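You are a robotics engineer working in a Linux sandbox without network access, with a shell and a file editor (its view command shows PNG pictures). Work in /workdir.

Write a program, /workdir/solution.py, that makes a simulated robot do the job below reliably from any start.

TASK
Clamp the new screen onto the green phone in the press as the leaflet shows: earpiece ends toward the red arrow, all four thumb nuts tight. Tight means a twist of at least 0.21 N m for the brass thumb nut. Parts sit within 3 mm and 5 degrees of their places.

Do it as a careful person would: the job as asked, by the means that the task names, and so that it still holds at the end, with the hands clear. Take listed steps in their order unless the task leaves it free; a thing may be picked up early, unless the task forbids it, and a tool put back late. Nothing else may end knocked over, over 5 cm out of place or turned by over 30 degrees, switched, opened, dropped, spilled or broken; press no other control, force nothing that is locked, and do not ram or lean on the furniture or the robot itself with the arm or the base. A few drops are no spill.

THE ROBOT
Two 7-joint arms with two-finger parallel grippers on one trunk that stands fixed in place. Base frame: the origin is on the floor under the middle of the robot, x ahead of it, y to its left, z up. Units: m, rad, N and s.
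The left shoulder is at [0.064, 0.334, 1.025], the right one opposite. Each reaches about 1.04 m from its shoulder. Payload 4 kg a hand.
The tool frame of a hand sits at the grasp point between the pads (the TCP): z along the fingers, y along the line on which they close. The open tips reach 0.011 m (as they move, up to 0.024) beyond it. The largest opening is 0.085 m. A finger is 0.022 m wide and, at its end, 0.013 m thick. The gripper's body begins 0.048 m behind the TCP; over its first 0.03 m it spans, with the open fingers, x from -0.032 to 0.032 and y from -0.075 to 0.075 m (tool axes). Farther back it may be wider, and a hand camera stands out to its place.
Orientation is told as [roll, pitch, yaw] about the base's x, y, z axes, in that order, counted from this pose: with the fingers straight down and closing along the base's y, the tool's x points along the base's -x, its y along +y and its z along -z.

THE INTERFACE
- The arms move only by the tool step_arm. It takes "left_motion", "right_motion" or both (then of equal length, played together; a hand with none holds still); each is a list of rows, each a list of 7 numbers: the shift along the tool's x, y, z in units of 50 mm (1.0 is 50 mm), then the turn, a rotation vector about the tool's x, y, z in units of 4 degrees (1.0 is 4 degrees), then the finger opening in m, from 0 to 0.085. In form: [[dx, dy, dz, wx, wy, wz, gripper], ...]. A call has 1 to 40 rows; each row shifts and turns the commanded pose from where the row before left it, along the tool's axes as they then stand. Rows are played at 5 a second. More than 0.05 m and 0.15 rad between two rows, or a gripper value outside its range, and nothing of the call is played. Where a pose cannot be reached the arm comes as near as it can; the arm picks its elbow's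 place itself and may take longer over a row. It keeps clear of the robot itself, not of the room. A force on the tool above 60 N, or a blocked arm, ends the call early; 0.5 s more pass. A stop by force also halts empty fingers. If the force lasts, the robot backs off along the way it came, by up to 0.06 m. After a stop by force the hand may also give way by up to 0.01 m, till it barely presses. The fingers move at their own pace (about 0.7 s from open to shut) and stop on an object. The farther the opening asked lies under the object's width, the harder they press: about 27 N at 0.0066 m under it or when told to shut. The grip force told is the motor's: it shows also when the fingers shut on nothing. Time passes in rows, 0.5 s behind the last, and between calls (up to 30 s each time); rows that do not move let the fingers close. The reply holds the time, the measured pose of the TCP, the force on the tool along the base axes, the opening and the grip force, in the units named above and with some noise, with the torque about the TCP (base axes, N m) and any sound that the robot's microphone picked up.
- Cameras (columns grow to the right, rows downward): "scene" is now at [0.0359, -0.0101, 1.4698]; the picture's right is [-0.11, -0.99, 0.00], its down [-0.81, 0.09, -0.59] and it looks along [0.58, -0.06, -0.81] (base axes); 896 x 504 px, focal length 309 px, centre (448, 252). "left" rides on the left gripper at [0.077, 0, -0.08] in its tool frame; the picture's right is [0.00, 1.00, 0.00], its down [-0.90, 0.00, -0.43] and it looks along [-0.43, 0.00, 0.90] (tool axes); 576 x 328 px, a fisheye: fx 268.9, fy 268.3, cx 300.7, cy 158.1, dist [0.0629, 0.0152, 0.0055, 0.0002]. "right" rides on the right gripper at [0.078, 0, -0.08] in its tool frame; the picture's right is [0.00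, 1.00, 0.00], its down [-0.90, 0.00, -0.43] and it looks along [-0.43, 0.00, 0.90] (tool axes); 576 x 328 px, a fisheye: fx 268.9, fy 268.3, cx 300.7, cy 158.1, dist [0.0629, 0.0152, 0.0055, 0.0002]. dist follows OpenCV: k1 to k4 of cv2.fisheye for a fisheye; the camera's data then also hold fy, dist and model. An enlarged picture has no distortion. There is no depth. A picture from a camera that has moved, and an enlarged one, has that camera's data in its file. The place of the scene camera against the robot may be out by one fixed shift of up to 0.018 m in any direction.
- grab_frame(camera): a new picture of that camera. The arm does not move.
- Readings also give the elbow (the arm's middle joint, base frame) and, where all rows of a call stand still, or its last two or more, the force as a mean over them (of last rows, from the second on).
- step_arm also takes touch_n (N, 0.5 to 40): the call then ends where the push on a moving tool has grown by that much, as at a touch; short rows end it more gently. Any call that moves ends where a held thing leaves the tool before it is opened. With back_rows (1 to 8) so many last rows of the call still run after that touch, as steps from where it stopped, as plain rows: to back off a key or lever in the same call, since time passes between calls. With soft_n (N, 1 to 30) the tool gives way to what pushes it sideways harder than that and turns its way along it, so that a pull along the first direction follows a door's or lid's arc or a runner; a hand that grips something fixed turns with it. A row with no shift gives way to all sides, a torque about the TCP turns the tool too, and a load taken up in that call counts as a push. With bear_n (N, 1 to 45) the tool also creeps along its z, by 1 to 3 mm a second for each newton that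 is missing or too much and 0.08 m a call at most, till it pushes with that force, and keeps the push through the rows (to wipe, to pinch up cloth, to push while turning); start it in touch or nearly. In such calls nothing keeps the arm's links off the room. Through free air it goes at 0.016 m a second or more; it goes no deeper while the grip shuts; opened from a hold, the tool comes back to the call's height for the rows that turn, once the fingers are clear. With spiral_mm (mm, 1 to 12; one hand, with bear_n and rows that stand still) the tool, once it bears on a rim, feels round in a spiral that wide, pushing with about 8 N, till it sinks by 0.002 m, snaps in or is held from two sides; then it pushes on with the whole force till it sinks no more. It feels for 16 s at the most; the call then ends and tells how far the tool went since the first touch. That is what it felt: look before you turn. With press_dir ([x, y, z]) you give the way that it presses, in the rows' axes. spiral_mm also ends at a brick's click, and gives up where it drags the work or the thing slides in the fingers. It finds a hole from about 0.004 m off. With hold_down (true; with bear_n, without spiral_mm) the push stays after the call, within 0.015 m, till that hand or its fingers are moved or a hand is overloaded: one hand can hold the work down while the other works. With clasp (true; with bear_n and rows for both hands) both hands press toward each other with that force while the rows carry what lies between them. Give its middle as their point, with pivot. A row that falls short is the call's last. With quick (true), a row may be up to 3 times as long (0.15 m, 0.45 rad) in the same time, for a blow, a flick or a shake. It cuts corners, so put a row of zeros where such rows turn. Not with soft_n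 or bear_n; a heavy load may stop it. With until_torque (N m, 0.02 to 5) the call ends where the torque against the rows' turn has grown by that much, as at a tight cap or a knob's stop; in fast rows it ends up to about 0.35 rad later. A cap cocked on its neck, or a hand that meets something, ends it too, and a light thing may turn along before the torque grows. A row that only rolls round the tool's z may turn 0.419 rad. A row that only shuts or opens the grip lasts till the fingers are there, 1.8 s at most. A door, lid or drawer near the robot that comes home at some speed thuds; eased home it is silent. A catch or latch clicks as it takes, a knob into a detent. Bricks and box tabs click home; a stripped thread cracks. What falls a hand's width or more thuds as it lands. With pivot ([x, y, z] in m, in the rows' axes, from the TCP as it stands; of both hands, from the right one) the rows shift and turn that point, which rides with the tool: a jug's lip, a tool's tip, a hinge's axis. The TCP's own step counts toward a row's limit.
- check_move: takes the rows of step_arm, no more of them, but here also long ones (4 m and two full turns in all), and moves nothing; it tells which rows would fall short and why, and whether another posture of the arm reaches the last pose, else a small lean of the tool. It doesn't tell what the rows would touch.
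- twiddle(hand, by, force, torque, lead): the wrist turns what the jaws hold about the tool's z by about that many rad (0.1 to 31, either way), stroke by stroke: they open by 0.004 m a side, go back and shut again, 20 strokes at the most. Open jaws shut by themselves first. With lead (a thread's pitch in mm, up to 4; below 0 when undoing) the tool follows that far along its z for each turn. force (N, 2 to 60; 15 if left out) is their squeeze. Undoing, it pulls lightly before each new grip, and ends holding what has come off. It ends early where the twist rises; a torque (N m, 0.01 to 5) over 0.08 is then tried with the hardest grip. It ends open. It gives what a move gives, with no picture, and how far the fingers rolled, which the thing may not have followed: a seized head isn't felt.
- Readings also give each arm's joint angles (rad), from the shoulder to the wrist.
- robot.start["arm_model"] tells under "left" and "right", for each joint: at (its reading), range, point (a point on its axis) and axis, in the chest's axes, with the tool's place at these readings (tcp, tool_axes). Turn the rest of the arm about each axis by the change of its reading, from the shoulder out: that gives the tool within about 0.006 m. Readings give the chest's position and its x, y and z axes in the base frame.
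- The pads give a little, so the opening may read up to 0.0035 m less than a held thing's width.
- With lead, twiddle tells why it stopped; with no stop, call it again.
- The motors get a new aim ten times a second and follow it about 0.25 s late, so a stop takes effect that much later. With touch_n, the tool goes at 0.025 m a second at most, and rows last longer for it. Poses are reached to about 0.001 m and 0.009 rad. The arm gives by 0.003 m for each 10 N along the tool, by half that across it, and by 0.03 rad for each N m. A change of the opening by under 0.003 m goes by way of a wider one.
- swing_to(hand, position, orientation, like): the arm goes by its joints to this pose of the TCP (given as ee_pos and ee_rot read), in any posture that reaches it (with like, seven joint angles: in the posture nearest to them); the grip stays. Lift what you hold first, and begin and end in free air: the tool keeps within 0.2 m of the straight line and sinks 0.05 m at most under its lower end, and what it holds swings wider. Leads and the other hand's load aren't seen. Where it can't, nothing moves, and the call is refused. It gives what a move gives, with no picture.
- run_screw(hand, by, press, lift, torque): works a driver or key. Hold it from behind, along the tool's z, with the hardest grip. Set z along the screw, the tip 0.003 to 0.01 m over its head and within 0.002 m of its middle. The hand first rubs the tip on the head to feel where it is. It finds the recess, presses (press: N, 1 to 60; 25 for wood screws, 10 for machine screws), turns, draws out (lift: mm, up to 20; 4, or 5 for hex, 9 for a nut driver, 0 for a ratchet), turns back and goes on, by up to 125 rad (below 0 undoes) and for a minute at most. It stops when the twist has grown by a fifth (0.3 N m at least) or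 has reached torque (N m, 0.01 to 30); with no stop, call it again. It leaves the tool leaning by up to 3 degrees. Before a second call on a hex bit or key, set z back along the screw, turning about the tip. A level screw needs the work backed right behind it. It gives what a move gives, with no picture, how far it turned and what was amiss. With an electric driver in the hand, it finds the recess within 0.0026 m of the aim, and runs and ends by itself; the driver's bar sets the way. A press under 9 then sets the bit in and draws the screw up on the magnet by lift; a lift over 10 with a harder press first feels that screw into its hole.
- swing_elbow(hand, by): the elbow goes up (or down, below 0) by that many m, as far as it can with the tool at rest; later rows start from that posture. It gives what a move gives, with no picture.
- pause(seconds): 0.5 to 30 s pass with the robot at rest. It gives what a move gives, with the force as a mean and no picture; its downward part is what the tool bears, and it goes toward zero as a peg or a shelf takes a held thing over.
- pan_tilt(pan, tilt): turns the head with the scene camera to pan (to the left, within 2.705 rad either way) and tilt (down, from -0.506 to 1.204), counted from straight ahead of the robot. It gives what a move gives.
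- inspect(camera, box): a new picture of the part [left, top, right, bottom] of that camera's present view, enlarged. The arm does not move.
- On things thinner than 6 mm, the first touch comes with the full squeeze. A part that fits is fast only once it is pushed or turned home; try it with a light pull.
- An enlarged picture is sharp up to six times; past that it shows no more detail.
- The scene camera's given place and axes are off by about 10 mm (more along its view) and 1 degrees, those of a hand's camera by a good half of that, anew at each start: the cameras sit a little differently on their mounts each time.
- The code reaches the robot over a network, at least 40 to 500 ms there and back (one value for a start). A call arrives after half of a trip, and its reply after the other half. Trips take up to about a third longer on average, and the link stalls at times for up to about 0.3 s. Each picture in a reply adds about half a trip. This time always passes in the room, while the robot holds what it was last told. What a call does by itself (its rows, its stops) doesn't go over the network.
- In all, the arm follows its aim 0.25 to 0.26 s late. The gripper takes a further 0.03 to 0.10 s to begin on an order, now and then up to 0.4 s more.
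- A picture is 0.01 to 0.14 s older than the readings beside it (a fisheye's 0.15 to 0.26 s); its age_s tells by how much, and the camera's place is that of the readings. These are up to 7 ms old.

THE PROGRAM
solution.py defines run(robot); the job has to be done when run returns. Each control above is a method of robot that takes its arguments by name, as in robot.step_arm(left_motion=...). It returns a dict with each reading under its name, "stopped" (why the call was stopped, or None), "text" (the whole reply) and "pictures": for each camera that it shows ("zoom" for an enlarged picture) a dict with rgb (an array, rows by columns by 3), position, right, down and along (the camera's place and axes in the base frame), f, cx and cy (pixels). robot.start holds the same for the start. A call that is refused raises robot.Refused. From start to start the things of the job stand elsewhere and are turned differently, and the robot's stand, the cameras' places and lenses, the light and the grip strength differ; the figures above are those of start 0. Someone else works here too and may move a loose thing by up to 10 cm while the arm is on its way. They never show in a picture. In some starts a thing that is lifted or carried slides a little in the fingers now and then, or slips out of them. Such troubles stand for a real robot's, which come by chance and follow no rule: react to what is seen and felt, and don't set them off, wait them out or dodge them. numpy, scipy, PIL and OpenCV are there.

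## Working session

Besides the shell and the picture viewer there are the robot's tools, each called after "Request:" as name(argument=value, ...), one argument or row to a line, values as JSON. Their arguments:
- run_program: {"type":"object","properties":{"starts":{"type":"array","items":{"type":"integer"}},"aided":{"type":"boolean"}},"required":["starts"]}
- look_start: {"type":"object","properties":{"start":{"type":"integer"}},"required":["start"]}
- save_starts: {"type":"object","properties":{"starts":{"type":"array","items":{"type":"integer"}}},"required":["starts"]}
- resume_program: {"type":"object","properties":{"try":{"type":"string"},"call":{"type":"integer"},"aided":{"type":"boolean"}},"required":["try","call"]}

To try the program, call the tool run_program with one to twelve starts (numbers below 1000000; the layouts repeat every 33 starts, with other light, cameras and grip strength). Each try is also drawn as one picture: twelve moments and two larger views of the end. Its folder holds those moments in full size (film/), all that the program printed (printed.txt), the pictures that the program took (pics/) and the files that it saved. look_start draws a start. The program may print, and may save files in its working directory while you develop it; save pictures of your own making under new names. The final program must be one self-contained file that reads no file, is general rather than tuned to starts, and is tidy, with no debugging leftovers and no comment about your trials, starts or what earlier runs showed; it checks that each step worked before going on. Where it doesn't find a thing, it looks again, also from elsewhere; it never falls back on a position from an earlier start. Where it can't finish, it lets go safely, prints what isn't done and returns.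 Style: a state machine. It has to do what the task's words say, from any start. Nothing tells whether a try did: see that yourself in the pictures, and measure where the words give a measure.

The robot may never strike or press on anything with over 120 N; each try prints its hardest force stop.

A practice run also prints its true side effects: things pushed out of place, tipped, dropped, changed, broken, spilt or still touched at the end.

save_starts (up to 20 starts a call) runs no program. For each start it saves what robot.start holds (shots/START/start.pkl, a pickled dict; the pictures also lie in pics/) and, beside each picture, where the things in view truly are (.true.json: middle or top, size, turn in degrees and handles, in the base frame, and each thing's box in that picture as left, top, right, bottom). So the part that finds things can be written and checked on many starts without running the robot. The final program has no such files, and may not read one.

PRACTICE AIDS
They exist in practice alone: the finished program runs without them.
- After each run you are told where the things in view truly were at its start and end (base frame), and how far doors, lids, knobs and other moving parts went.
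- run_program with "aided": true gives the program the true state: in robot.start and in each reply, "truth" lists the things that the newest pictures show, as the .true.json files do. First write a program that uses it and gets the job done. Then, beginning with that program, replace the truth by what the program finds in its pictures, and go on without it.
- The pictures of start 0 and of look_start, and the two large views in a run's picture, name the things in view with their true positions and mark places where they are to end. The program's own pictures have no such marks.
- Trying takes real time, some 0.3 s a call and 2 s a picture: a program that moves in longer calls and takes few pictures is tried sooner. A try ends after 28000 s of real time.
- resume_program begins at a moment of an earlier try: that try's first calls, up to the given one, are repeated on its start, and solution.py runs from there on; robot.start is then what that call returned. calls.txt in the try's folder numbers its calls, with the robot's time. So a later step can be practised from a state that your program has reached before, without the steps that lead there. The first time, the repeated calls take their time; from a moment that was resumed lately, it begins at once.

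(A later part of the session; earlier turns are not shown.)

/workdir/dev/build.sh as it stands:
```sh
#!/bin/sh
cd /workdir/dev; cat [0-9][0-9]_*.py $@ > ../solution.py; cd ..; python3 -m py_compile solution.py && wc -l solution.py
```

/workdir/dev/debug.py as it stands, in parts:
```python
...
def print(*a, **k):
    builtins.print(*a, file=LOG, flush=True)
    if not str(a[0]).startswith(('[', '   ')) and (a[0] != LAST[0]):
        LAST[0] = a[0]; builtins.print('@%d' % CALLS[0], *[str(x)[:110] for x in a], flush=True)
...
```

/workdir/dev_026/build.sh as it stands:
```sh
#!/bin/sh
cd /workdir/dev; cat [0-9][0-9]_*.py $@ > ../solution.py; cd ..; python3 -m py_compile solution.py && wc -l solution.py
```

Request:
run_program(
  starts=[66,69,72,75,77,70,73,78,79,83],
)

```text
start 66: the program ran to its end; ended at 1771 s after 471 calls; force stops 0; side effects: none; picture: runs/051_start66/film.png
truly, at the start (base frame, m): orange rubber pad middle [0.515, 0.048, 0.753], turned -89.0 degrees; screenless green phone middle [0.465, -0.073, 0.755], turned -120.0 degrees; white-edged new screen middle [0.696, -0.162, 0.748], turned -180.0 degrees; orange rubber pad middle [0.701, 0.096, 0.75], turned 95.0 degrees; clear press plate middle [0.605, -0.386, 0.757], turned -99.0 degrees; brass thumb nut middle [0.755, -0.21, 0.747], turned 131.0 degrees; brass thumb nut middle [0.468, -0.42, 0.747], turned 179.0 degrees; brass thumb nut middle [0.467, -0.203, 0.747], turned 161.0 degrees; brass thumb nut middle [0.466, -0.346, 0.747], turned 31.0 degrees; flip phone middle [0.5, 0.245, 0.748], turned -86.0 degrees
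truly, at the end (base frame, m): orange rubber pad middle [0.58, -0.165, 0.754], turned -90.0 degrees; screenless green phone middle [0.58, -0.165, 0.761], turned -90.0 degrees; white-edged new screen middle [0.58, -0.165, 0.765], turned -90.0 degrees; orange rubber pad middle [0.58, -0.165, 0.769], turned 90.0 degrees; clear press plate middle [0.58, -0.165, 0.789], turned -90.0 degrees; brass thumb nut middle [0.636, -0.117, 0.787], turned -49.0 degrees; brass thumb nut middle [0.524, -0.117, 0.787], turned 144.0 degrees; brass thumb nut middle [0.524, -0.213, 0.787], turned 139.0 degrees; brass thumb nut middle [0.636, -0.213, 0.787], turned 3.0 degrees; mailer right front ear middle [0.461, 0.43, 0.741], turned to -0.0 degrees (shut 90.0, open 0.0); flip phone middle [0.5, 0.245, 0.748], turned -86.0 degrees; mailer right inner wall middle [0.545, 0.358, 0.741], turned to 0.0 degrees (shut 90.0, open 0.0); mailer right wall top middle [0.545, 0.39, 0.741], turned to 0.0 degrees (shut 90.0, open 0.0); mailer right outer wall middle [0.545, 0.422, 0.741], turned to -0.0 degrees (shut 90.0, open 0.0); mailer front wall middle [0.46, 0.545, 0.741], turned to 0.0 degrees (shut 90.0, open 0.0); mailer middle [0.545, 0.545, 0.741], turned -90.0 degrees
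truly, parts that move: mailer right front ear turns from 90 (shut) to 0 (open) degrees: -0 at the start, -0 to -0 on the way, -0 at the end; mailer right inner wall turns from 90 (shut) to 0 (open) degrees: 0 at the start, 0 to 0 on the way, 0 at the end; mailer right wall top turns from 90 (shut) to 0 (open) degrees: 0 at the start, 0 to 0 on the way, 0 at the end; mailer right outer wall turns from 90 (shut) to 0 (open) degrees: -0 at the start, -0 to -0 on the way, -0 at the end; mailer front wall turns from 90 (shut) to 0 (open) degrees: 0 at the start, 0 to 0 on the way, 0 at the end; mailer right back ear turns from 90 (shut) to 0 (open) degrees: 0 at the start, 0 to 0 on the way, 0 at the end; mailer right lid wing turns from 90 (shut) to 0 (open) degrees: 0 at the start, 0 to 0 on the way, 0 at the end
carry: stopped (right hand): the held thing left the tool; the commanded pose is now the measured one
carry: stopped (right hand): the held thing left the tool; the commanded pose is now the measured one
take: the nut did not come up
take: the nut did not come up
Done: the press is loaded and its four nuts are tight.

start 69: the program ran to its end; ended at 1492 s after 361 calls; force stops 0; side effects: none; picture: runs/051_start69/film.png
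truly, at the start (base frame, m): orange rubber pad middle [0.449, 0.048, 0.752], turned 44.0 degrees; screenless green phone middle [0.461, -0.081, 0.755], turned -90.0 degrees; white-edged new screen middle [0.677, -0.135, 0.748], turned -167.0 degrees; orange rubber pad middle [0.618, 0.036, 0.751], turned 39.0 degrees; clear press plate middle [0.636, -0.442, 0.757], turned -177.0 degrees; brass thumb nut middle [0.494, -0.434, 0.747], turned 119.0 degrees; brass thumb nut middle [0.384, -0.161, 0.747], turned 91.0 degrees; brass thumb nut middle [0.4, -0.243, 0.747], turned -9.0 degrees; brass thumb nut middle [0.503, -0.517, 0.747], turned -69.0 degrees; flip phone middle [0.45, 0.195, 0.748], turned -86.0 degrees; travel charger middle [0.569, 0.194, 0.748], turned -96.0 degrees
truly, at the end (base frame, m): orange rubber pad middle [0.53, -0.214, 0.769], turned 90.0 degrees; screenless green phone middle [0.53, -0.214, 0.761], turned -90.0 degrees; white-edged new screen middle [0.53, -0.215, 0.765], turned -90.0 degrees; orange rubber pad middle [0.53, -0.215, 0.754], turned 90.0 degrees; clear press plate middle [0.53, -0.214, 0.789], turned 90.0 degrees; brass thumb nut middle [0.586, -0.263, 0.787], turned 80.0 degrees; brass thumb nut middle [0.474, -0.263, 0.787], turned 70.0 degrees; brass thumb nut middle [0.586, -0.167, 0.787], turned 15.0 degrees; brass thumb nut middle [0.474, -0.167, 0.787], turned 58.0 degrees; mailer right front ear middle [0.411, 0.38, 0.741], turned to -0.0 degrees (shut 90.0, open 0.0); mailer front wall middle [0.41, 0.495, 0.741], turned to 0.0 degrees (shut 90.0, open 0.0); mailer right outer wall middle [0.495, 0.373, 0.741], turned to -0.0 degrees (shut 90.0, open 0.0); mailer right wall top middle [0.495, 0.34, 0.741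], turned to 0.0 degrees (shut 90.0, open 0.0); mailer right inner wall middle [0.495, 0.309, 0.741], turned to 0.0 degrees (shut 90.0, open 0.0); flip phone middle [0.45, 0.195, 0.748], turned -86.0 degrees; mailer middle [0.495, 0.495, 0.741], turned -90.0 degrees
truly, parts that move: mailer right front ear turns from 90 (shut) to 0 (open) degrees: -0 at the start, -0 to -0 on the way, -0 at the end; mailer front wall turns from 90 (shut) to 0 (open) degrees: 0 at the start, 0 to 0 on the way, 0 at the end; mailer right outer wall turns from 90 (shut) to 0 (open) degrees: -0 at the start, -0 to -0 on the way, -0 at the end; mailer right wall top turns from 90 (shut) to 0 (open) degrees: 0 at the start, 0 to 0 on the way, 0 at the end; mailer right inner wall turns from 90 (shut) to 0 (open) degrees: 0 at the start, 0 to 0 on the way, 0 at the end
Done: the press is loaded and its four nuts are tight.

start 72: the program ran to its end; ended at 2284 s after 491 calls; force stops 0; side effects: none; picture: runs/051_start72/film.png
truly, at the start (base frame, m): orange rubber pad middle [0.568, -0.189, 0.754], turned -168.0 degrees; screenless green phone middle [0.493, -0.38, 0.744], turned -51.0 degrees; white-edged new screen middle [0.733, -0.122, 0.747], turned -172.0 degrees; orange rubber pad middle [0.602, 0.086, 0.748], turned 50.0 degrees; clear press plate middle [0.693, -0.402, 0.757], turned -4.0 degrees; brass thumb nut middle [0.439, -0.493, 0.747], turned 30.0 degrees; brass thumb nut middle [0.749, -0.284, 0.747], turned 13.0 degrees; brass thumb nut middle [0.443, -0.21, 0.747], turned -97.0 degrees; brass thumb nut middle [0.529, -0.484, 0.747], turned 93.0 degrees; flip phone middle [0.5, 0.195, 0.748], turned -86.0 degrees; travel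 charger middle [0.619, 0.194, 0.748], turned -96.0 degrees
truly, at the end (base frame, m): orange rubber pad middle [0.58, -0.215, 0.754], turned -90.0 degrees; screenless green phone middle [0.58, -0.215, 0.761], turned -90.0 degrees; white-edged new screen middle [0.58, -0.215, 0.765], turned -90.0 degrees; orange rubber pad middle [0.58, -0.215, 0.769], turned 90.0 degrees; clear press plate middle [0.58, -0.215, 0.789], turned -90.0 degrees; brass thumb nut middle [0.524, -0.167, 0.787], turned -21.0 degrees; brass thumb nut middle [0.636, -0.167, 0.787], turned -117.0 degrees; brass thumb nut middle [0.524, -0.263, 0.787], turned -119.0 degrees; brass thumb nut middle [0.636, -0.263, 0.787], turned -1.0 degrees; mailer right front ear middle [0.461, 0.38, 0.741], turned to -0.0 degrees (shut 90.0, open 0.0); mailer front wall middle [0.46, 0.495, 0.741], turned to 0.0 degrees (shut 90.0, open 0.0); mailer right outer wall middle [0.545, 0.373, 0.741], turned to -0.0 degrees (shut 90.0, open 0.0); mailer right wall top middle [0.545, 0.34, 0.741], turned to 0.0 degrees (shut 90.0, open 0.0); mailer right inner wall middle [0.545, 0.309, 0.741], turned to 0.0 degrees (shut 90.0, open 0.0); flip phone middle [0.5, 0.195, 0.748], turned -86.0 degrees; mailer middle [0.545, 0.495, 0.741], turned -90.0 degrees
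truly, parts that move: mailer right front ear turns from 90 (shut) to 0 (open) degrees: -0 at the start, -0 to -0 on the way, -0 at the end; mailer front wall turns from 90 (shut) to 0 (open) degrees: 0 at the start, 0 to 0 on the way, 0 at the end; mailer right outer wall turns from 90 (shut) to 0 (open) degrees: -0 at the start, -0 to -0 on the way, -0 at the end; mailer right wall top turns from 90 (shut) to 0 (open) degrees: 0 at the start, 0 to 0 on the way, 0 at the end; mailer right inner wall turns from 90 (shut) to 0 (open) degrees: 0 at the start, 0 to 0 on the way, 0 at the end; mailer right back ear turns from 90 (shut) to 0 (open) degrees: 0 at the start, 0 to 0 on the way, 0 at the end
turn_nut: the nut will not go tight
Done: the press is loaded and its four nuts are tight.

start 75: the program ran to its end; ended at 1589 s after 381 calls; force stops 0; side effects: none; picture: runs/051_start75/film.png
truly, at the start (base frame, m): orange rubber pad middle [0.477, 0.138, 0.748], turned -153.0 degrees; screenless green phone middle [0.458, -0.041, 0.754], turned 139.0 degrees; white-edged new screen middle [0.694, -0.048, 0.752], turned -134.0 degrees; orange rubber pad middle [0.648, 0.134, 0.745], turned -165.0 degrees; clear press plate middle [0.684, -0.402, 0.757], turned 166.0 degrees; brass thumb nut middle [0.62, -0.27, 0.747], turned -3.0 degrees; brass thumb nut middle [0.488, -0.392, 0.747], turned -180.0 degrees; brass thumb nut middle [0.498, -0.266, 0.747], turned 17.0 degrees; brass thumb nut middle [0.686, -0.27, 0.747], turned 95.0 degrees; flip phone middle [0.5, 0.245, 0.748], turned -86.0 degrees; travel charger middle [0.619, 0.244, 0.748], turned -96.0 degrees; earphones middle [0.715, 0.245, 0.748], turned -87.0 degrees
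truly, at the end (base frame, m): orange rubber pad middle [0.58, -0.164, 0.769], turned 90.0 degrees; screenless green phone middle [0.58, -0.164, 0.761], turned -90.0 degrees; white-edged new screen middle [0.58, -0.165, 0.765], turned -90.0 degrees; orange rubber pad middle [0.58, -0.165, 0.754], turned -90.0 degrees; clear press plate middle [0.581, -0.164, 0.789], turned 90.0 degrees; brass thumb nut middle [0.636, -0.117, 0.787], turned -53.0 degrees; brass thumb nut middle [0.524, -0.117, 0.787], turned -156.0 degrees; brass thumb nut middle [0.524, -0.213, 0.787], turned -34.0 degrees; brass thumb nut middle [0.636, -0.213, 0.787], turned 72.0 degrees; mailer right front ear middle [0.461, 0.43, 0.741], turned to -0.0 degrees (shut 90.0, open 0.0); flip phone middle [0.5, 0.245, 0.748], turned -86.0 degrees; mailer right inner wall middle [0.545, 0.359, 0.741], turned to 0.0 degrees (shut 90.0, open 0.0); mailer right wall top middle [0.545, 0.39, 0.741], turned to 0.0 degrees (shut 90.0, open 0.0); mailer right outer wall middle [0.545, 0.423, 0.741], turned to -0.0 degrees (shut 90.0, open 0.0); mailer front wall middle [0.46, 0.545, 0.741], turned to 0.0 degrees (shut 90.0, open 0.0); mailer middle [0.545, 0.545, 0.741], turned -90.0 degrees
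truly, parts that move: mailer right front ear turns from 90 (shut) to 0 (open) degrees: -0 at the start, -0 to -0 on the way, -0 at the end; mailer right inner wall turns from 90 (shut) to 0 (open) degrees: 0 at the start, 0 to 0 on the way, 0 at the end; mailer right wall top turns from 90 (shut) to 0 (open) degrees: 0 at the start, 0 to 0 on the way, 0 at the end; mailer right outer wall turns from 90 (shut) to 0 (open) degrees: -0 at the start, -0 to -0 on the way, -0 at the end; mailer front wall turns from 90 (shut) to 0 (open) degrees: 0 at the start, 0 to 0 on the way, 0 at the end; mailer right back ear turns from 90 (shut) to 0 (open) degrees: 0 at the start, 0 to 0 on the way, 0 at the end
take: the pad did not come up
carry: stopped (right hand): the held thing left the tool; the commanded pose is now the measured one
Done: the press is loaded and its four nuts are tight.

start 77: the program ran to its end; ended at 1683 s after 404 calls; force stops 0; side effects: none; picture: runs/051_start77/film.png
truly, at the start (base frame, m): orange rubber pad middle [0.454, 0.011, 0.75], turned -166.0 degrees; screenless green phone middle [0.579, 0.164, 0.744], turned 90.0 degrees; white-edged new screen middle [0.564, -0.059, 0.75], turned -90.0 degrees; orange rubber pad middle [0.64, 0.032, 0.752], turned -117.0 degrees; clear press plate middle [0.484, -0.335, 0.757], turned -1.0 degrees; brass thumb nut middle [0.698, -0.392, 0.747], turned 168.0 degrees; brass thumb nut middle [0.381, -0.246, 0.747], turned -73.0 degrees; brass thumb nut middle [0.614, -0.272, 0.747], turned -135.0 degrees; brass thumb nut middle [0.416, -0.194, 0.747], turned -119.0 degrees; flip phone middle [0.45, 0.245, 0.748], turned -86.0 degrees; travel charger middle [0.569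, 0.244, 0.748], turned -96.0 degrees; mailer right inner wall middle [0.495, 0.358, 0.741], turned to 0.0 degrees (shut 90.0, open 0.0)
truly, at the end (base frame, m): orange rubber pad middle [0.53, -0.165, 0.754], turned -90.0 degrees; screenless green phone middle [0.53, -0.166, 0.761], turned -90.0 degrees; white-edged new screen middle [0.529, -0.165, 0.765], turned -90.0 degrees; orange rubber pad middle [0.53, -0.165, 0.769], turned -90.0 degrees; clear press plate middle [0.53, -0.165, 0.789], turned -90.0 degrees; brass thumb nut middle [0.474, -0.117, 0.787], turned -36.0 degrees; brass thumb nut middle [0.586, -0.213, 0.787], turned -100.0 degrees; brass thumb nut middle [0.586, -0.117, 0.787], turned -83.0 degrees; brass thumb nut middle [0.474, -0.213, 0.787], turned -134.0 degrees; mailer right front ear middle [0.411, 0.43, 0.741], turned to -0.0 degrees (shut 90.0, open 0.0); flip phone middle [0.45, 0.245, 0.748], turned -86.0 degrees; mailer right inner wall middle [0.495, 0.358, 0.741], turned to 0.0 degrees (shut 90.0, open 0.0); mailer right wall top middle [0.495, 0.39, 0.741], turned to 0.0 degrees (shut 90.0, open 0.0); mailer right outer wall middle [0.495, 0.422, 0.741], turned to -0.0 degrees (shut 90.0, open 0.0); mailer front wall middle [0.41, 0.545, 0.741], turned to 0.0 degrees (shut 90.0, open 0.0); travel charger middle [0.569, 0.244, 0.748], turned -96.0 degrees
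truly, parts that move: mailer right inner wall turns from 90 (shut) to 0 (open) degrees: 0 at the start, 0 to 0 on the way, 0 at the end; mailer right front ear turns from 90 (shut) to 0 (open) degrees: -0 at the start, -0 to -0 on the way, -0 at the end; mailer right wall top turns from 90 (shut) to 0 (open) degrees: 0 at the start, 0 to 0 on the way, 0 at the end; mailer right outer wall turns from 90 (shut) to 0 (open) degrees: -0 at the start, -0 to -0 on the way, -0 at the end; mailer front wall turns from 90 (shut) to 0 (open) degrees: 0 at the start, 0 to 0 on the way, 0 at the end; mailer right back ear turns from 90 (shut) to 0 (open) degrees: 0 at the start, 0 to 0 on the way, 0 at the end
Done: the press is loaded and its four nuts are tight.

start 70: the program ran to its end; ended at 1597 s after 427 calls; force stops 0; side effects: none; picture: runs/051_start70/film.png
truly, at the start (base frame, m): orange rubber pad middle [0.4, 0.091, 0.744], turned 106.0 degrees; screenless green phone middle [0.385, -0.034, 0.754], turned 110.0 degrees; white-edged new screen middle [0.559, -0.081, 0.752], turned -90.0 degrees; orange rubber pad middle [0.535, 0.018, 0.751], turned -174.0 degrees; clear press plate middle [0.553, -0.361, 0.757], turned -96.0 degrees; brass thumb nut middle [0.595, -0.241, 0.747], turned 140.0 degrees; brass thumb nut middle [0.652, -0.486, 0.747], turned -26.0 degrees; brass thumb nut middle [0.439, -0.394, 0.747], turned 110.0 degrees; brass thumb nut middle [0.446, -0.302, 0.747], turned 4.0 degrees; flip phone middle [0.4, 0.195, 0.748], turned -86.0 degrees; travel charger middle [0.519, 0.194, 0.748], turned -96.0 degrees
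truly, at the end (base frame, m): orange rubber pad middle [0.48, -0.215, 0.754], turned 90.0 degrees; screenless green phone middle [0.48, -0.215, 0.761], turned -90.0 degrees; white-edged new screen middle [0.481, -0.214, 0.765], turned -90.0 degrees; orange rubber pad middle [0.481, -0.215, 0.769], turned -90.0 degrees; clear press plate middle [0.481, -0.215, 0.789], turned -90.0 degrees; brass thumb nut middle [0.536, -0.167, 0.787], turned -16.0 degrees; brass thumb nut middle [0.424, -0.167, 0.787], turned -111.0 degrees; brass thumb nut middle [0.536, -0.263, 0.787], turned 86.0 degrees; brass thumb nut middle [0.424, -0.263, 0.787], turned 73.0 degrees; mailer right front ear middle [0.361, 0.38, 0.741], turned to -0.0 degrees (shut 90.0, open 0.0); mailer right outer wall middle [0.445, 0.373, 0.741], turned to -0.0 degrees (shut 90.0, open 0.0); mailer right wall top middle [0.445, 0.34, 0.741], turned to 0.0 degrees (shut 90.0, open 0.0); mailer right inner wall middle [0.445, 0.309, 0.741], turned to 0.0 degrees (shut 90.0, open 0.0); mailer front wall middle [0.36, 0.495, 0.741], turned to 0.0 degrees (shut 90.0, open 0.0); flip phone middle [0.4, 0.195, 0.748], turned -86.0 degrees; mailer middle [0.445, 0.495, 0.741], turned -90.0 degrees
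truly, parts that move: mailer right front ear turns from 90 (shut) to 0 (open) degrees: -0 at the start, -0 to -0 on the way, -0 at the end; mailer right outer wall turns from 90 (shut) to 0 (open) degrees: -0 at the start, -0 to -0 on the way, -0 at the end; mailer right wall top turns from 90 (shut) to 0 (open) degrees: 0 at the start, 0 to 0 on the way, 0 at the end; mailer right inner wall turns from 90 (shut) to 0 (open) degrees: 0 at the start, 0 to 0 on the way, 0 at the end; mailer front wall turns from 90 (shut) to 0 (open) degrees: 0 at the start, 0 to 0 on the way, 0 at the end
carry: stopped (right hand): the held thing left the tool; the commanded pose is now the measured one
carry: stopped (right hand): the held thing left the tool; the commanded pose is now the measured one
carry: stopped (right hand): the held thing left the tool; the commanded pose is now the measured one
take: the nut is not between the fingers
Done: the press is loaded and its four nuts are tight.

start 73: the program ran to its end; ended at 1588 s after 379 calls; force stops 0; side effects: none; picture: runs/051_start73/film.png
truly, at the start (base frame, m): orange rubber pad middle [0.501, 0.104, 0.75], turned -53.0 degrees; screenless green phone middle [0.547, -0.06, 0.756], turned -165.0 degrees; white-edged new screen middle [0.718, -0.18, 0.748], turned 48.0 degrees; orange rubber pad middle [0.719, 0.125, 0.745], turned 25.0 degrees; clear press plate middle [0.69, -0.386, 0.757], turned -85.0 degrees; brass thumb nut middle [0.451, -0.342, 0.747], turned 169.0 degrees; brass thumb nut middle [0.457, -0.229, 0.747], turned 42.0 degrees; brass thumb nut middle [0.629, -0.281, 0.747], turned -160.0 degrees; brass thumb nut middle [0.539, -0.353, 0.747], turned 129.0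 degrees; flip phone middle [0.5, 0.245, 0.748], turned -86.0 degrees; travel charger middle [0.619, 0.244, 0.748], turned -96.0 degrees; mailer right inner wall middle [0.545, 0.358, 0.741], turned to 0.0 degrees (shut 90.0, open 0.0); earphones middle [0.715, 0.245, 0.748], turned -87.0 degrees; mailer right wall top middle [0.545, 0.39, 0.741], turned to 0.0 degrees (shut 90.0, open 0.0)
truly, at the end (base frame, m): orange rubber pad middle [0.581, -0.165, 0.754], turned -90.0 degrees; screenless green phone middle [0.58, -0.165, 0.761], turned -90.0 degrees; white-edged new screen middle [0.579, -0.164, 0.765], turned -90.0 degrees; orange rubber pad middle [0.58, -0.165, 0.769], turned 90.0 degrees; clear press plate middle [0.581, -0.164, 0.789], turned -90.0 degrees; brass thumb nut middle [0.524, -0.117, 0.787], turned -172.0 degrees; brass thumb nut middle [0.524, -0.213, 0.787], turned 19.0 degrees; brass thumb nut middle [0.636, -0.117, 0.787], turned -93.0 degrees; brass thumb nut middle [0.636, -0.213, 0.787], turned 106.0 degrees; mailer right front ear middle [0.461, 0.43, 0.741], turned to -0.0 degrees (shut 90.0, open 0.0); flip phone middle [0.5, 0.245, 0.748], turned -86.0 degrees; mailer right inner wall middle [0.545, 0.358, 0.741], turned to 0.0 degrees (shut 90.0, open 0.0); mailer right wall top middle [0.545, 0.39, 0.741], turned to 0.0 degrees (shut 90.0, open 0.0); mailer right outer wall middle [0.545, 0.422, 0.741], turned to -0.0 degrees (shut 90.0, open 0.0); mailer front wall middle [0.46, 0.545, 0.741], turned to 0.0 degrees (shut 90.0, open 0.0); mailer middle [0.545, 0.545, 0.741], turned -90.0 degrees
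truly, parts that move: mailer right inner wall turns from 90 (shut) to 0 (open) degrees: 0 at the start, 0 to 0 on the way, 0 at the end; mailer right wall top turns from 90 (shut) to 0 (open) degrees: 0 at the start, 0 to 0 on the way, 0 at the end; mailer right front ear turns from 90 (shut) to 0 (open) degrees: -0 at the start, -0 to -0 on the way, -0 at the end; mailer right outer wall turns from 90 (shut) to 0 (open) degrees: -0 at the start, -0 to -0 on the way, -0 at the end; mailer front wall turns from 90 (shut) to 0 (open) degrees: 0 at the start, 0 to 0 on the way, 0 at the end; mailer right lid wing turns from 90 (shut) to 0 (open) degrees: 0 at the start, 0 to 0 on the way, 0 at the end; mailer right back ear turns from 90 (shut) to 0 (open) degrees: 0 at the start, 0 to 0 on the way, 0 at the end
lower: the screen sits badly in the fingers
Done: the press is loaded and its four nuts are tight.

start 78: the program ran to its end; ended at 1944 s after 443 calls; force stops 0; side effects: none; picture: runs/051_start78/film.png
truly, at the start (base frame, m): orange rubber pad middle [0.667, 0.153, 0.742], turned 89.0 degrees; screenless green phone middle [0.446, -0.138, 0.751], turned 16.0 degrees; white-edged new screen middle [0.595, -0.019, 0.752], turned 98.0 degrees; orange rubber pad middle [0.456, 0.012, 0.752], turned 151.0 degrees; clear press plate middle [0.688, -0.346, 0.757], turned 23.0 degrees; brass thumb nut middle [0.534, -0.306, 0.747], turned 10.0 degrees; brass thumb nut middle [0.519, -0.449, 0.747], turned 41.0 degrees; brass thumb nut middle [0.751, -0.146, 0.747], turned -159.0 degrees; brass thumb nut middle [0.483, -0.378, 0.747], turned 177.0 degrees; flip phone middle [0.5, 0.245, 0.748], turned -86.0 degrees; travel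 charger middle [0.619, 0.244, 0.748], turned -96.0 degrees; earphones middle [0.715, 0.245, 0.748], turned -87.0 degrees; leaflet middle [0.899, -0.168, 0.873], turned -94.0 degrees
truly, at the end (base frame, m): orange rubber pad middle [0.58, -0.165, 0.769], turned -90.0 degrees; screenless green phone middle [0.58, -0.165, 0.761], turned -90.0 degrees; white-edged new screen middle [0.58, -0.165, 0.765], turned -90.0 degrees; orange rubber pad middle [0.58, -0.165, 0.754], turned 90.0 degrees; clear press plate middle [0.58, -0.164, 0.789], turned 90.0 degrees; brass thumb nut middle [0.524, -0.213, 0.787], turned -11.0 degrees; brass thumb nut middle [0.524, -0.117, 0.787], turned -25.0 degrees; brass thumb nut middle [0.636, -0.117, 0.787], turned 70.0 degrees; brass thumb nut middle [0.636, -0.213, 0.787], turned 153.0 degrees; mailer right front ear middle [0.461, 0.43, 0.741], turned to -0.0 degrees (shut 90.0, open 0.0); flip phone middle [0.5, 0.245, 0.748], turned -86.0 degrees; mailer right inner wall middle [0.545, 0.358, 0.741], turned to 0.0 degrees (shut 90.0, open 0.0); mailer right wall top middle [0.545, 0.39, 0.741], turned to 0.0 degrees (shut 90.0, open 0.0); mailer right outer wall middle [0.545, 0.422, 0.741], turned to -0.0 degrees (shut 90.0, open 0.0); mailer front wall middle [0.46, 0.545, 0.741], turned to 0.0 degrees (shut 90.0, open 0.0); mailer middle [0.545, 0.545, 0.741], turned -90.0 degrees
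truly, parts that move: mailer right front ear turns from 90 (shut) to 0 (open) degrees: -0 at the start, -0 to -0 on the way, -0 at the end; mailer right inner wall turns from 90 (shut) to 0 (open) degrees: 0 at the start, 0 to 0 on the way, 0 at the end; mailer right wall top turns from 90 (shut) to 0 (open) degrees: 0 at the start, 0 to 0 on the way, 0 at the end; mailer right outer wall turns from 90 (shut) to 0 (open) degrees: -0 at the start, -0 to -0 on the way, -0 at the end; mailer front wall turns from 90 (shut) to 0 (open) degrees: 0 at the start, 0 to 0 on the way, 0 at the end; mailer right back ear turns from 90 (shut) to 0 (open) degrees: 0 at the start, 0 to 0 on the way, 0 at the end; mailer right lid wing turns from 90 (shut) to 0 (open) degrees: 0 at the start, 0 to 0 on the way, 0 at the end
take: the pad did not come up
Done: the press is loaded and its four nuts are tight.

start 79: the program ran to its end; ended at 1622 s after 389 calls; force stops 0; side effects: none; picture: runs/051_start79/film.png
truly, at the start (base frame, m): orange rubber pad middle [0.542, 0.057, 0.75], turned -105.0 degrees; screenless green phone middle [0.624, -0.122, 0.756], turned -174.0 degrees; white-edged new screen middle [0.755, -0.045, 0.752], turned -145.0 degrees; orange rubber pad middle [0.731, 0.095, 0.744], turned 115.0 degrees; clear press plate middle [0.71, -0.432, 0.757], turned 114.0 degrees; brass thumb nut middle [0.642, -0.311, 0.747], turned 12.0 degrees; brass thumb nut middle [0.584, -0.32, 0.747], turned 155.0 degrees; brass thumb nut middle [0.553, -0.428, 0.747], turned 86.0 degrees; brass thumb nut middle [0.492, -0.374, 0.747], turned 12.0 degrees; flip phone middle [0.55, 0.195, 0.748], turned -86.0 degrees; travel charger middle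 [0.669, 0.194, 0.748], turned -96.0 degrees; mailer right inner wall middle [0.595, 0.308, 0.741], turned to 0.0 degrees (shut 90.0, open 0.0); mailer right wall top middle [0.595, 0.34, 0.741], turned to 0.0 degrees (shut 90.0, open 0.0); mailer right front ear middle [0.511, 0.38, 0.741], turned to -0.0 degrees (shut 90.0, open 0.0); earphones middle [0.765, 0.195, 0.748], turned -87.0 degrees; mailer right outer wall middle [0.595, 0.372, 0.741], turned to -0.0 degrees (shut 90.0, open 0.0)
truly, at the end (base frame, m): orange rubber pad middle [0.63, -0.215, 0.754], turned -90.0 degrees; screenless green phone middle [0.63, -0.215, 0.761], turned -90.0 degrees; white-edged new screen middle [0.63, -0.215, 0.765], turned -90.0 degrees; orange rubber pad middle [0.63, -0.215, 0.769], turned 90.0 degrees; clear press plate middle [0.63, -0.215, 0.789], turned 90.0 degrees; brass thumb nut middle [0.686, -0.167, 0.787], turned -58.0 degrees; brass thumb nut middle [0.574, -0.263, 0.787], turned 55.0 degrees; brass thumb nut middle [0.686, -0.263, 0.787], turned 60.0 degrees; brass thumb nut middle [0.574, -0.167, 0.787], turned 32.0 degrees; mailer right front ear middle [0.511, 0.38, 0.741], turned to -0.0 degrees (shut 90.0, open 0.0); mailer front wall middle [0.51, 0.495, 0.741], turned to 0.0 degrees (shut 90.0, open 0.0); mailer right outer wall middle [0.595, 0.372, 0.741], turned to -0.0 degrees (shut 90.0, open 0.0); mailer right wall top middle [0.595, 0.34, 0.741], turned to 0.0 degrees (shut 90.0, open 0.0); flip phone middle [0.55, 0.195, 0.748], turned -86.0 degrees; mailer right inner wall middle [0.595, 0.308, 0.741], turned to 0.0 degrees (shut 90.0, open 0.0); mailer middle [0.595, 0.495, 0.741], turned -90.0 degrees
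truly, parts that move: mailer right inner wall turns from 90 (shut) to 0 (open) degrees: 0 at the start, 0 to 0 on the way, 0 at the end; mailer right wall top turns from 90 (shut) to 0 (open) degrees: 0 at the start, 0 to 0 on the way, 0 at the end; mailer right front ear turns from 90 (shut) to 0 (open) degrees: -0 at the start, -0 to -0 on the way, -0 at the end; mailer right outer wall turns from 90 (shut) to 0 (open) degrees: -0 at the start, -0 to -0 on the way, -0 at the end; mailer front wall turns from 90 (shut) to 0 (open) degrees: 0 at the start, 0 to 0 on the way, 0 at the end; mailer right back ear turns from 90 (shut) to 0 (open) degrees: 0 at the start, 0 to 0 on the way, 0 at the end; mailer right lid wing turns from 90 (shut) to 0 (open) degrees: 0 at the start, 0 to 0 on the way, 0 at the end
carry: stopped (right hand): the held thing left the tool; the commanded pose is now the measured one
Done: the press is loaded and its four nuts are tight.

start 83: the program ran to its end; ended at 1584 s after 384 calls; force stops 0; side effects: none; picture: runs/051_start83/film.png
truly, at the start (base frame, m): orange rubber pad middle [0.518, 0.078, 0.749], turned 20.0 degrees; screenless green phone middle [0.741, 0.114, 0.744], turned -81.0 degrees; white-edged new screen middle [0.762, -0.259, 0.748], turned 32.0 degrees; orange rubber pad middle [0.598, -0.066, 0.753], turned 9.0 degrees; clear press plate middle [0.726, -0.441, 0.757], turned -79.0 degrees; brass thumb nut middle [0.515, -0.449, 0.747], turned 169.0 degrees; brass thumb nut middle [0.668, -0.322, 0.747], turned 20.0 degrees; brass thumb nut middle [0.57, -0.358, 0.747], turned -71.0 degrees; brass thumb nut middle [0.472, -0.355, 0.747], turned -98.0 degrees; flip phone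 middle [0.55, 0.195, 0.748], turned -86.0 degrees; travel charger middle [0.669, 0.194, 0.748], turned -96.0 degrees; earphones middle [0.765, 0.195, 0.748], turned -87.0 degrees; mailer right inner wall middle [0.595, 0.309, 0.741], turned to 0.0 degrees (shut 90.0, open 0.0)
truly, at the end (base frame, m): orange rubber pad middle [0.63, -0.215, 0.769], turned 90.0 degrees; screenless green phone middle [0.63, -0.215, 0.761], turned -90.0 degrees; white-edged new screen middle [0.629, -0.215, 0.765], turned -90.0 degrees; orange rubber pad middle [0.63, -0.215, 0.754], turned 90.0 degrees; clear press plate middle [0.63, -0.215, 0.789], turned -90.0 degrees; brass thumb nut middle [0.574, -0.167, 0.787], turned -169.0 degrees; brass thumb nut middle [0.686, -0.167, 0.787], turned 119.0 degrees; brass thumb nut middle [0.574, -0.263, 0.787], turned -93.0 degrees; brass thumb nut middle [0.686, -0.263, 0.787], turned -122.0 degrees; mailer right front ear middle [0.511, 0.38, 0.741], turned to -0.0 degrees (shut 90.0, open 0.0); mailer front wall middle [0.51, 0.495, 0.741], turned to 0.0 degrees (shut 90.0, open 0.0); mailer right outer wall middle [0.595, 0.373, 0.741], turned to -0.0 degrees (shut 90.0, open 0.0); mailer right wall top middle [0.595, 0.34, 0.741], turned to 0.0 degrees (shut 90.0, open 0.0); flip phone middle [0.55, 0.195, 0.748], turned -86.0 degrees; mailer right inner wall middle [0.595, 0.309, 0.741], turned to 0.0 degrees (shut 90.0, open 0.0); mailer middle [0.595, 0.495, 0.741], turned -90.0 degrees
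truly, parts that move: mailer right inner wall turns from 90 (shut) to 0 (open) degrees: 0 at the start, 0 to 0 on the way, 0 at the end; mailer right front ear turns from 90 (shut) to 0 (open) degrees: -0 at the start, -0 to -0 on the way, -0 at the end; mailer front wall turns from 90 (shut) to 0 (open) degrees: 0 at the start, 0 to 0 on the way, 0 at the end; mailer right outer wall turns from 90 (shut) to 0 (open) degrees: -0 at the start, -0 to -0 on the way, -0 at the end; mailer right wall top turns from 90 (shut) to 0 (open) degrees: 0 at the start, 0 to 0 on the way, 0 at the end; mailer right back ear turns from 90 (shut) to 0 (open) degrees: 0 at the start, 0 to 0 on the way, 0 at the end; mailer right lid wing turns from 90 (shut) to 0 (open) degrees: 0 at the start, 0 to 0 on the way, 0 at the end
lower: the screen sits badly in the fingers
lower: the screen sits badly in the fingers
Done: the press is loaded and its four nuts are tight.
```

```bash
cd /workdir; for d in runs/051_*; do echo "$d twiddles $(grep -c twiddle $d/calls.txt)"; done; python3 - <<'EOF'
L=[l.split() for l in open('/workdir/runs/051_start72/calls.txt')]
print(' '.join('%s(%.0fs)'%(l[0],float(l[1])-float(p[1])) for p,l in zip(L,L[1:]) if l[3]=='twiddle'))
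EOF
cd dev; ./build.sh debug.py
```

```text
runs/051_start66 twiddles 16
runs/051_start69 twiddles 17
runs/051_start70 twiddles 17
runs/051_start72 twiddles 31
runs/051_start73 twiddles 16
runs/051_start75 twiddles 16
runs/051_start77 twiddles 16
runs/051_start78 twiddles 24
runs/051_start79 twiddles 16
runs/051_start83 twiddles 17
184(59s) 189(71s) 194(38s) 226(72s) 231(72s) 236(25s) 287(71s) 292(72s) 297(35s) 344(59s) 349(72s) 354(38s) 364(38s) 369(38s) 374(34s) 379(39s) 384(47s) 389(50s) 394(56s) 409(52s) 414(50s) 419(25s) 424(21s) 436(52s) 441(41s) 446(70s) 451(43s) 456(54s) 468(29s) 480(41s) 485(56s)
2243 solution.py
```

Request:
run_program(
  starts=[72],
  aided=true,
)

```text
start 72: the program ran to its end; ended at 1939 s after 455 calls; force stops 0; side effects: none; picture: runs/052_start72/film.png
truly, at the start (base frame, m): orange rubber pad middle [0.568, -0.189, 0.754], turned -168.0 degrees; screenless green phone middle [0.493, -0.38, 0.744], turned -51.0 degrees; white-edged new screen middle [0.733, -0.122, 0.747], turned -172.0 degrees; orange rubber pad middle [0.602, 0.086, 0.748], turned 50.0 degrees; clear press plate middle [0.693, -0.402, 0.757], turned -4.0 degrees; brass thumb nut middle [0.439, -0.493, 0.747], turned 30.0 degrees; brass thumb nut middle [0.749, -0.284, 0.747], turned 13.0 degrees; brass thumb nut middle [0.443, -0.21, 0.747], turned -97.0 degrees; brass thumb nut middle [0.529, -0.484, 0.747], turned 93.0 degrees; flip phone middle [0.5, 0.195, 0.748], turned -86.0 degrees; travel charger middle [0.619, 0.194, 0.748], turned -96.0 degrees
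truly, at the end (base frame, m): orange rubber pad middle [0.58, -0.215, 0.754], turned -90.0 degrees; screenless green phone middle [0.58, -0.215, 0.761], turned -90.0 degrees; white-edged new screen middle [0.58, -0.215, 0.765], turned -90.0 degrees; orange rubber pad middle [0.58, -0.215, 0.769], turned 90.0 degrees; clear press plate middle [0.58, -0.216, 0.789], turned -90.0 degrees; brass thumb nut middle [0.524, -0.167, 0.787], turned -21.0 degrees; brass thumb nut middle [0.636, -0.167, 0.787], turned -114.0 degrees; brass thumb nut middle [0.524, -0.263, 0.787], turned -118.0 degrees; brass thumb nut middle [0.636, -0.263, 0.787], turned -4.0 degrees; mailer right front ear middle [0.461, 0.38, 0.741], turned to -0.0 degrees (shut 90.0, open 0.0); mailer front wall middle [0.46, 0.495, 0.741], turned to 0.0 degrees (shut 90.0, open 0.0); mailer right outer wall middle [0.545, 0.373, 0.741], turned to -0.0 degrees (shut 90.0, open 0.0); mailer right wall top middle [0.545, 0.34, 0.741], turned to 0.0 degrees (shut 90.0, open 0.0); mailer right inner wall middle [0.545, 0.309, 0.741], turned to 0.0 degrees (shut 90.0, open 0.0); flip phone middle [0.5, 0.195, 0.748], turned -86.0 degrees; mailer middle [0.545, 0.495, 0.741], turned -90.0 degrees
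truly, parts that move: mailer right front ear turns from 90 (shut) to 0 (open) degrees: -0 at the start, -0 to -0 on the way, -0 at the end; mailer front wall turns from 90 (shut) to 0 (open) degrees: 0 at the start, 0 to 0 on the way, 0 at the end; mailer right outer wall turns from 90 (shut) to 0 (open) degrees: -0 at the start, -0 to -0 on the way, -0 at the end; mailer right wall top turns from 90 (shut) to 0 (open) degrees: 0 at the start, 0 to 0 on the way, 0 at the end; mailer right inner wall turns from 90 (shut) to 0 (open) degrees: 0 at the start, 0 to 0 on the way, 0 at the end; mailer right back ear turns from 90 (shut) to 0 (open) degrees: 0 at the start, 0 to 0 on the way, 0 at the end
@455 Done: the press is loaded and its four nuts are tight.
```

```bash
cd /workdir; (cd dev; ./build.sh); md5sum solution.py; grep -E "twiddle|take width" runs/052_start72/log.txt | sed -E 's/\| m[0-9.]+ \[[^]]*\] tilt [0-9.]+ \| true//; s/press m.*//' | cut -c1-150 | tail -52
```

```text
2088 solution.py
6e07129dfc9254cb81fbb4be397f4f24  solution.py
[41 140s] take width 59.5 force 17
[66 180s] take width 59.2 force 17
[83 214s] take width 55.0 force 20
[98 241s] take width 55.5 force 17
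[121 274s] take width 58.9 force 21
[136 302s] take width 58.7 force 21
[153 331s] take width 17.9 force 20
[172 380s] take width 26.9 force 17
[189 478s] twiddle 31.0 tq 0.10 -> 0.00 rolled 16.406  [ 636. -167.  794.] tilt 0 yaw 90.0 
[194 551s] twiddle 24.5 tq 0.10 -> 0.00 rolled 15.533  [ 636. -167.  791.] tilt 0 yaw -130.0 
    STOP twiddle the twist at the wrist rose to the torque asked for
[199 580s] twiddle 8.4 tq 0.10 -> 0.10 rolled 2.478  [ 636. -167.  788.] tilt 0 yaw 60.0 
[213 608s] take width 28.2 force 18
[234 703s] twiddle 31.0 tq 0.10 -> 0.00 rolled 16.057  [ 524. -263.  794.] tilt 0 yaw 80.0 
[239 776s] twiddle 29.6 tq 0.10 -> 0.00 rolled 15.708  [ 524. -263.  791.] tilt 0 yaw -124.0 
    STOP twiddle the twist at the wrist rose to the torque asked for
[244 805s] twiddle 12.3 tq 0.10 -> 0.10 rolled 2.496  [ 524. -263.  788.] tilt 0 yaw 55.0 
[259 838s] take width 27.4 force 17
[273 870s] take width 27.1 force 21
[294 966s] twiddle 31.0 tq 0.10 -> 0.00 rolled 15.882  [ 636. -263.  794.] tilt 0 yaw -165.0 
[299 1040s] twiddle 26.5 tq 0.10 -> 0.00 rolled 15.533  [ 636. -263.  791.] tilt 0 yaw 5.0 
    STOP twiddle the twist at the wrist rose to the torque asked for
[304 1076s] twiddle 12.5 tq 0.10 -> 0.10 rolled 3.159  [ 636. -263.  788.] tilt 0 yaw -166.0 
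[317 1102s] take width 27.2 force 17
[332 1136s] take width 26.9 force 17
[348 1228s] twiddle 31.0 tq 0.10 -> 0.00 rolled 16.581  [ 524. -167.  794.] tilt 0 yaw 180.0 
[353 1302s] twiddle 23.0 tq 0.10 -> 0.00 rolled 15.708  [ 524. -167.  791.] tilt 0 yaw -50.0 
    STOP twiddle the twist at the wrist rose to the torque asked for
[358 1330s] twiddle 7.3 tq 0.10 -> 0.10 rolled 2.077  [ 524. -167.  788.] tilt 0 yaw 130.0 
[368 1378s] twiddle 7.3 tq 0.37 -> 0.00 rolled 7.295  [ 636. -167.  787.] tilt 0 yaw -102.0 
[373 1411s] twiddle 4.0 tq 0.33 -> 0.00 rolled 3.997  [ 636. -167.  787.] tilt 0 yaw -110.0 
[378 1461s] twiddle 7.5 tq 0.29 -> 0.00 rolled 7.487  [ 636. -167.  787.] tilt 0 yaw -111.0 
[383 1498s] twiddle 5.9 tq 0.25 -> 0.00 rolled 5.934  [ 636. -167.  787.] tilt 0 yaw -112.0 
    STOP twiddle the twist at the wrist rose to the torque asked for
[388 1545s] twiddle 7.8 tq 0.25 -> 0.25 rolled 6.109  [ 636. -167.  787.] tilt 0 yaw -113.0 
[400 1614s] twiddle 10.1 tq 0.37 -> 0.00 rolled 10.105  [ 524. -263.  787.] tilt 0 yaw -105.0 
[405 1654s] twiddle 8.0 tq 0.33 -> 0.00 rolled 7.959  [ 524. -263.  787.] tilt 0 yaw -115.0 
[410 1702s] twiddle 7.6 tq 0.29 -> 0.00 rolled 7.61  [ 524. -263.  787.] tilt 0 yaw -116.0 
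    STOP twiddle the twist at the wrist rose to the torque asked for
[415 1717s] twiddle 7.2 tq 0.25 -> 0.25 rolled 0.035  [ 524. -263.  787.] tilt 0 yaw -118.0 
    STOP twiddle the twist at the wrist rose to the torque asked for
[427 1769s] twiddle 10.9 tq 0.37 -> 0.37 rolled 5.585  [ 636. -263.  787.] tilt 0 yaw 6.0 
[439 1839s] twiddle 8.8 tq 0.37 -> 0.00 rolled 8.796  [ 524. -167.  787.] tilt 0 yaw -9.0 
[444 1887s] twiddle 6.7 tq 0.33 -> 0.00 rolled 6.72  [ 524. -167.  787.] tilt 0 yaw -19.0 
    STOP twiddle the twist at the wrist rose to the torque asked for
[449 1929s] twiddle 7.5 tq 0.29 -> 0.29 rolled 3.91  [ 524. -167.  787.] tilt 0 yaw -21.0 
```

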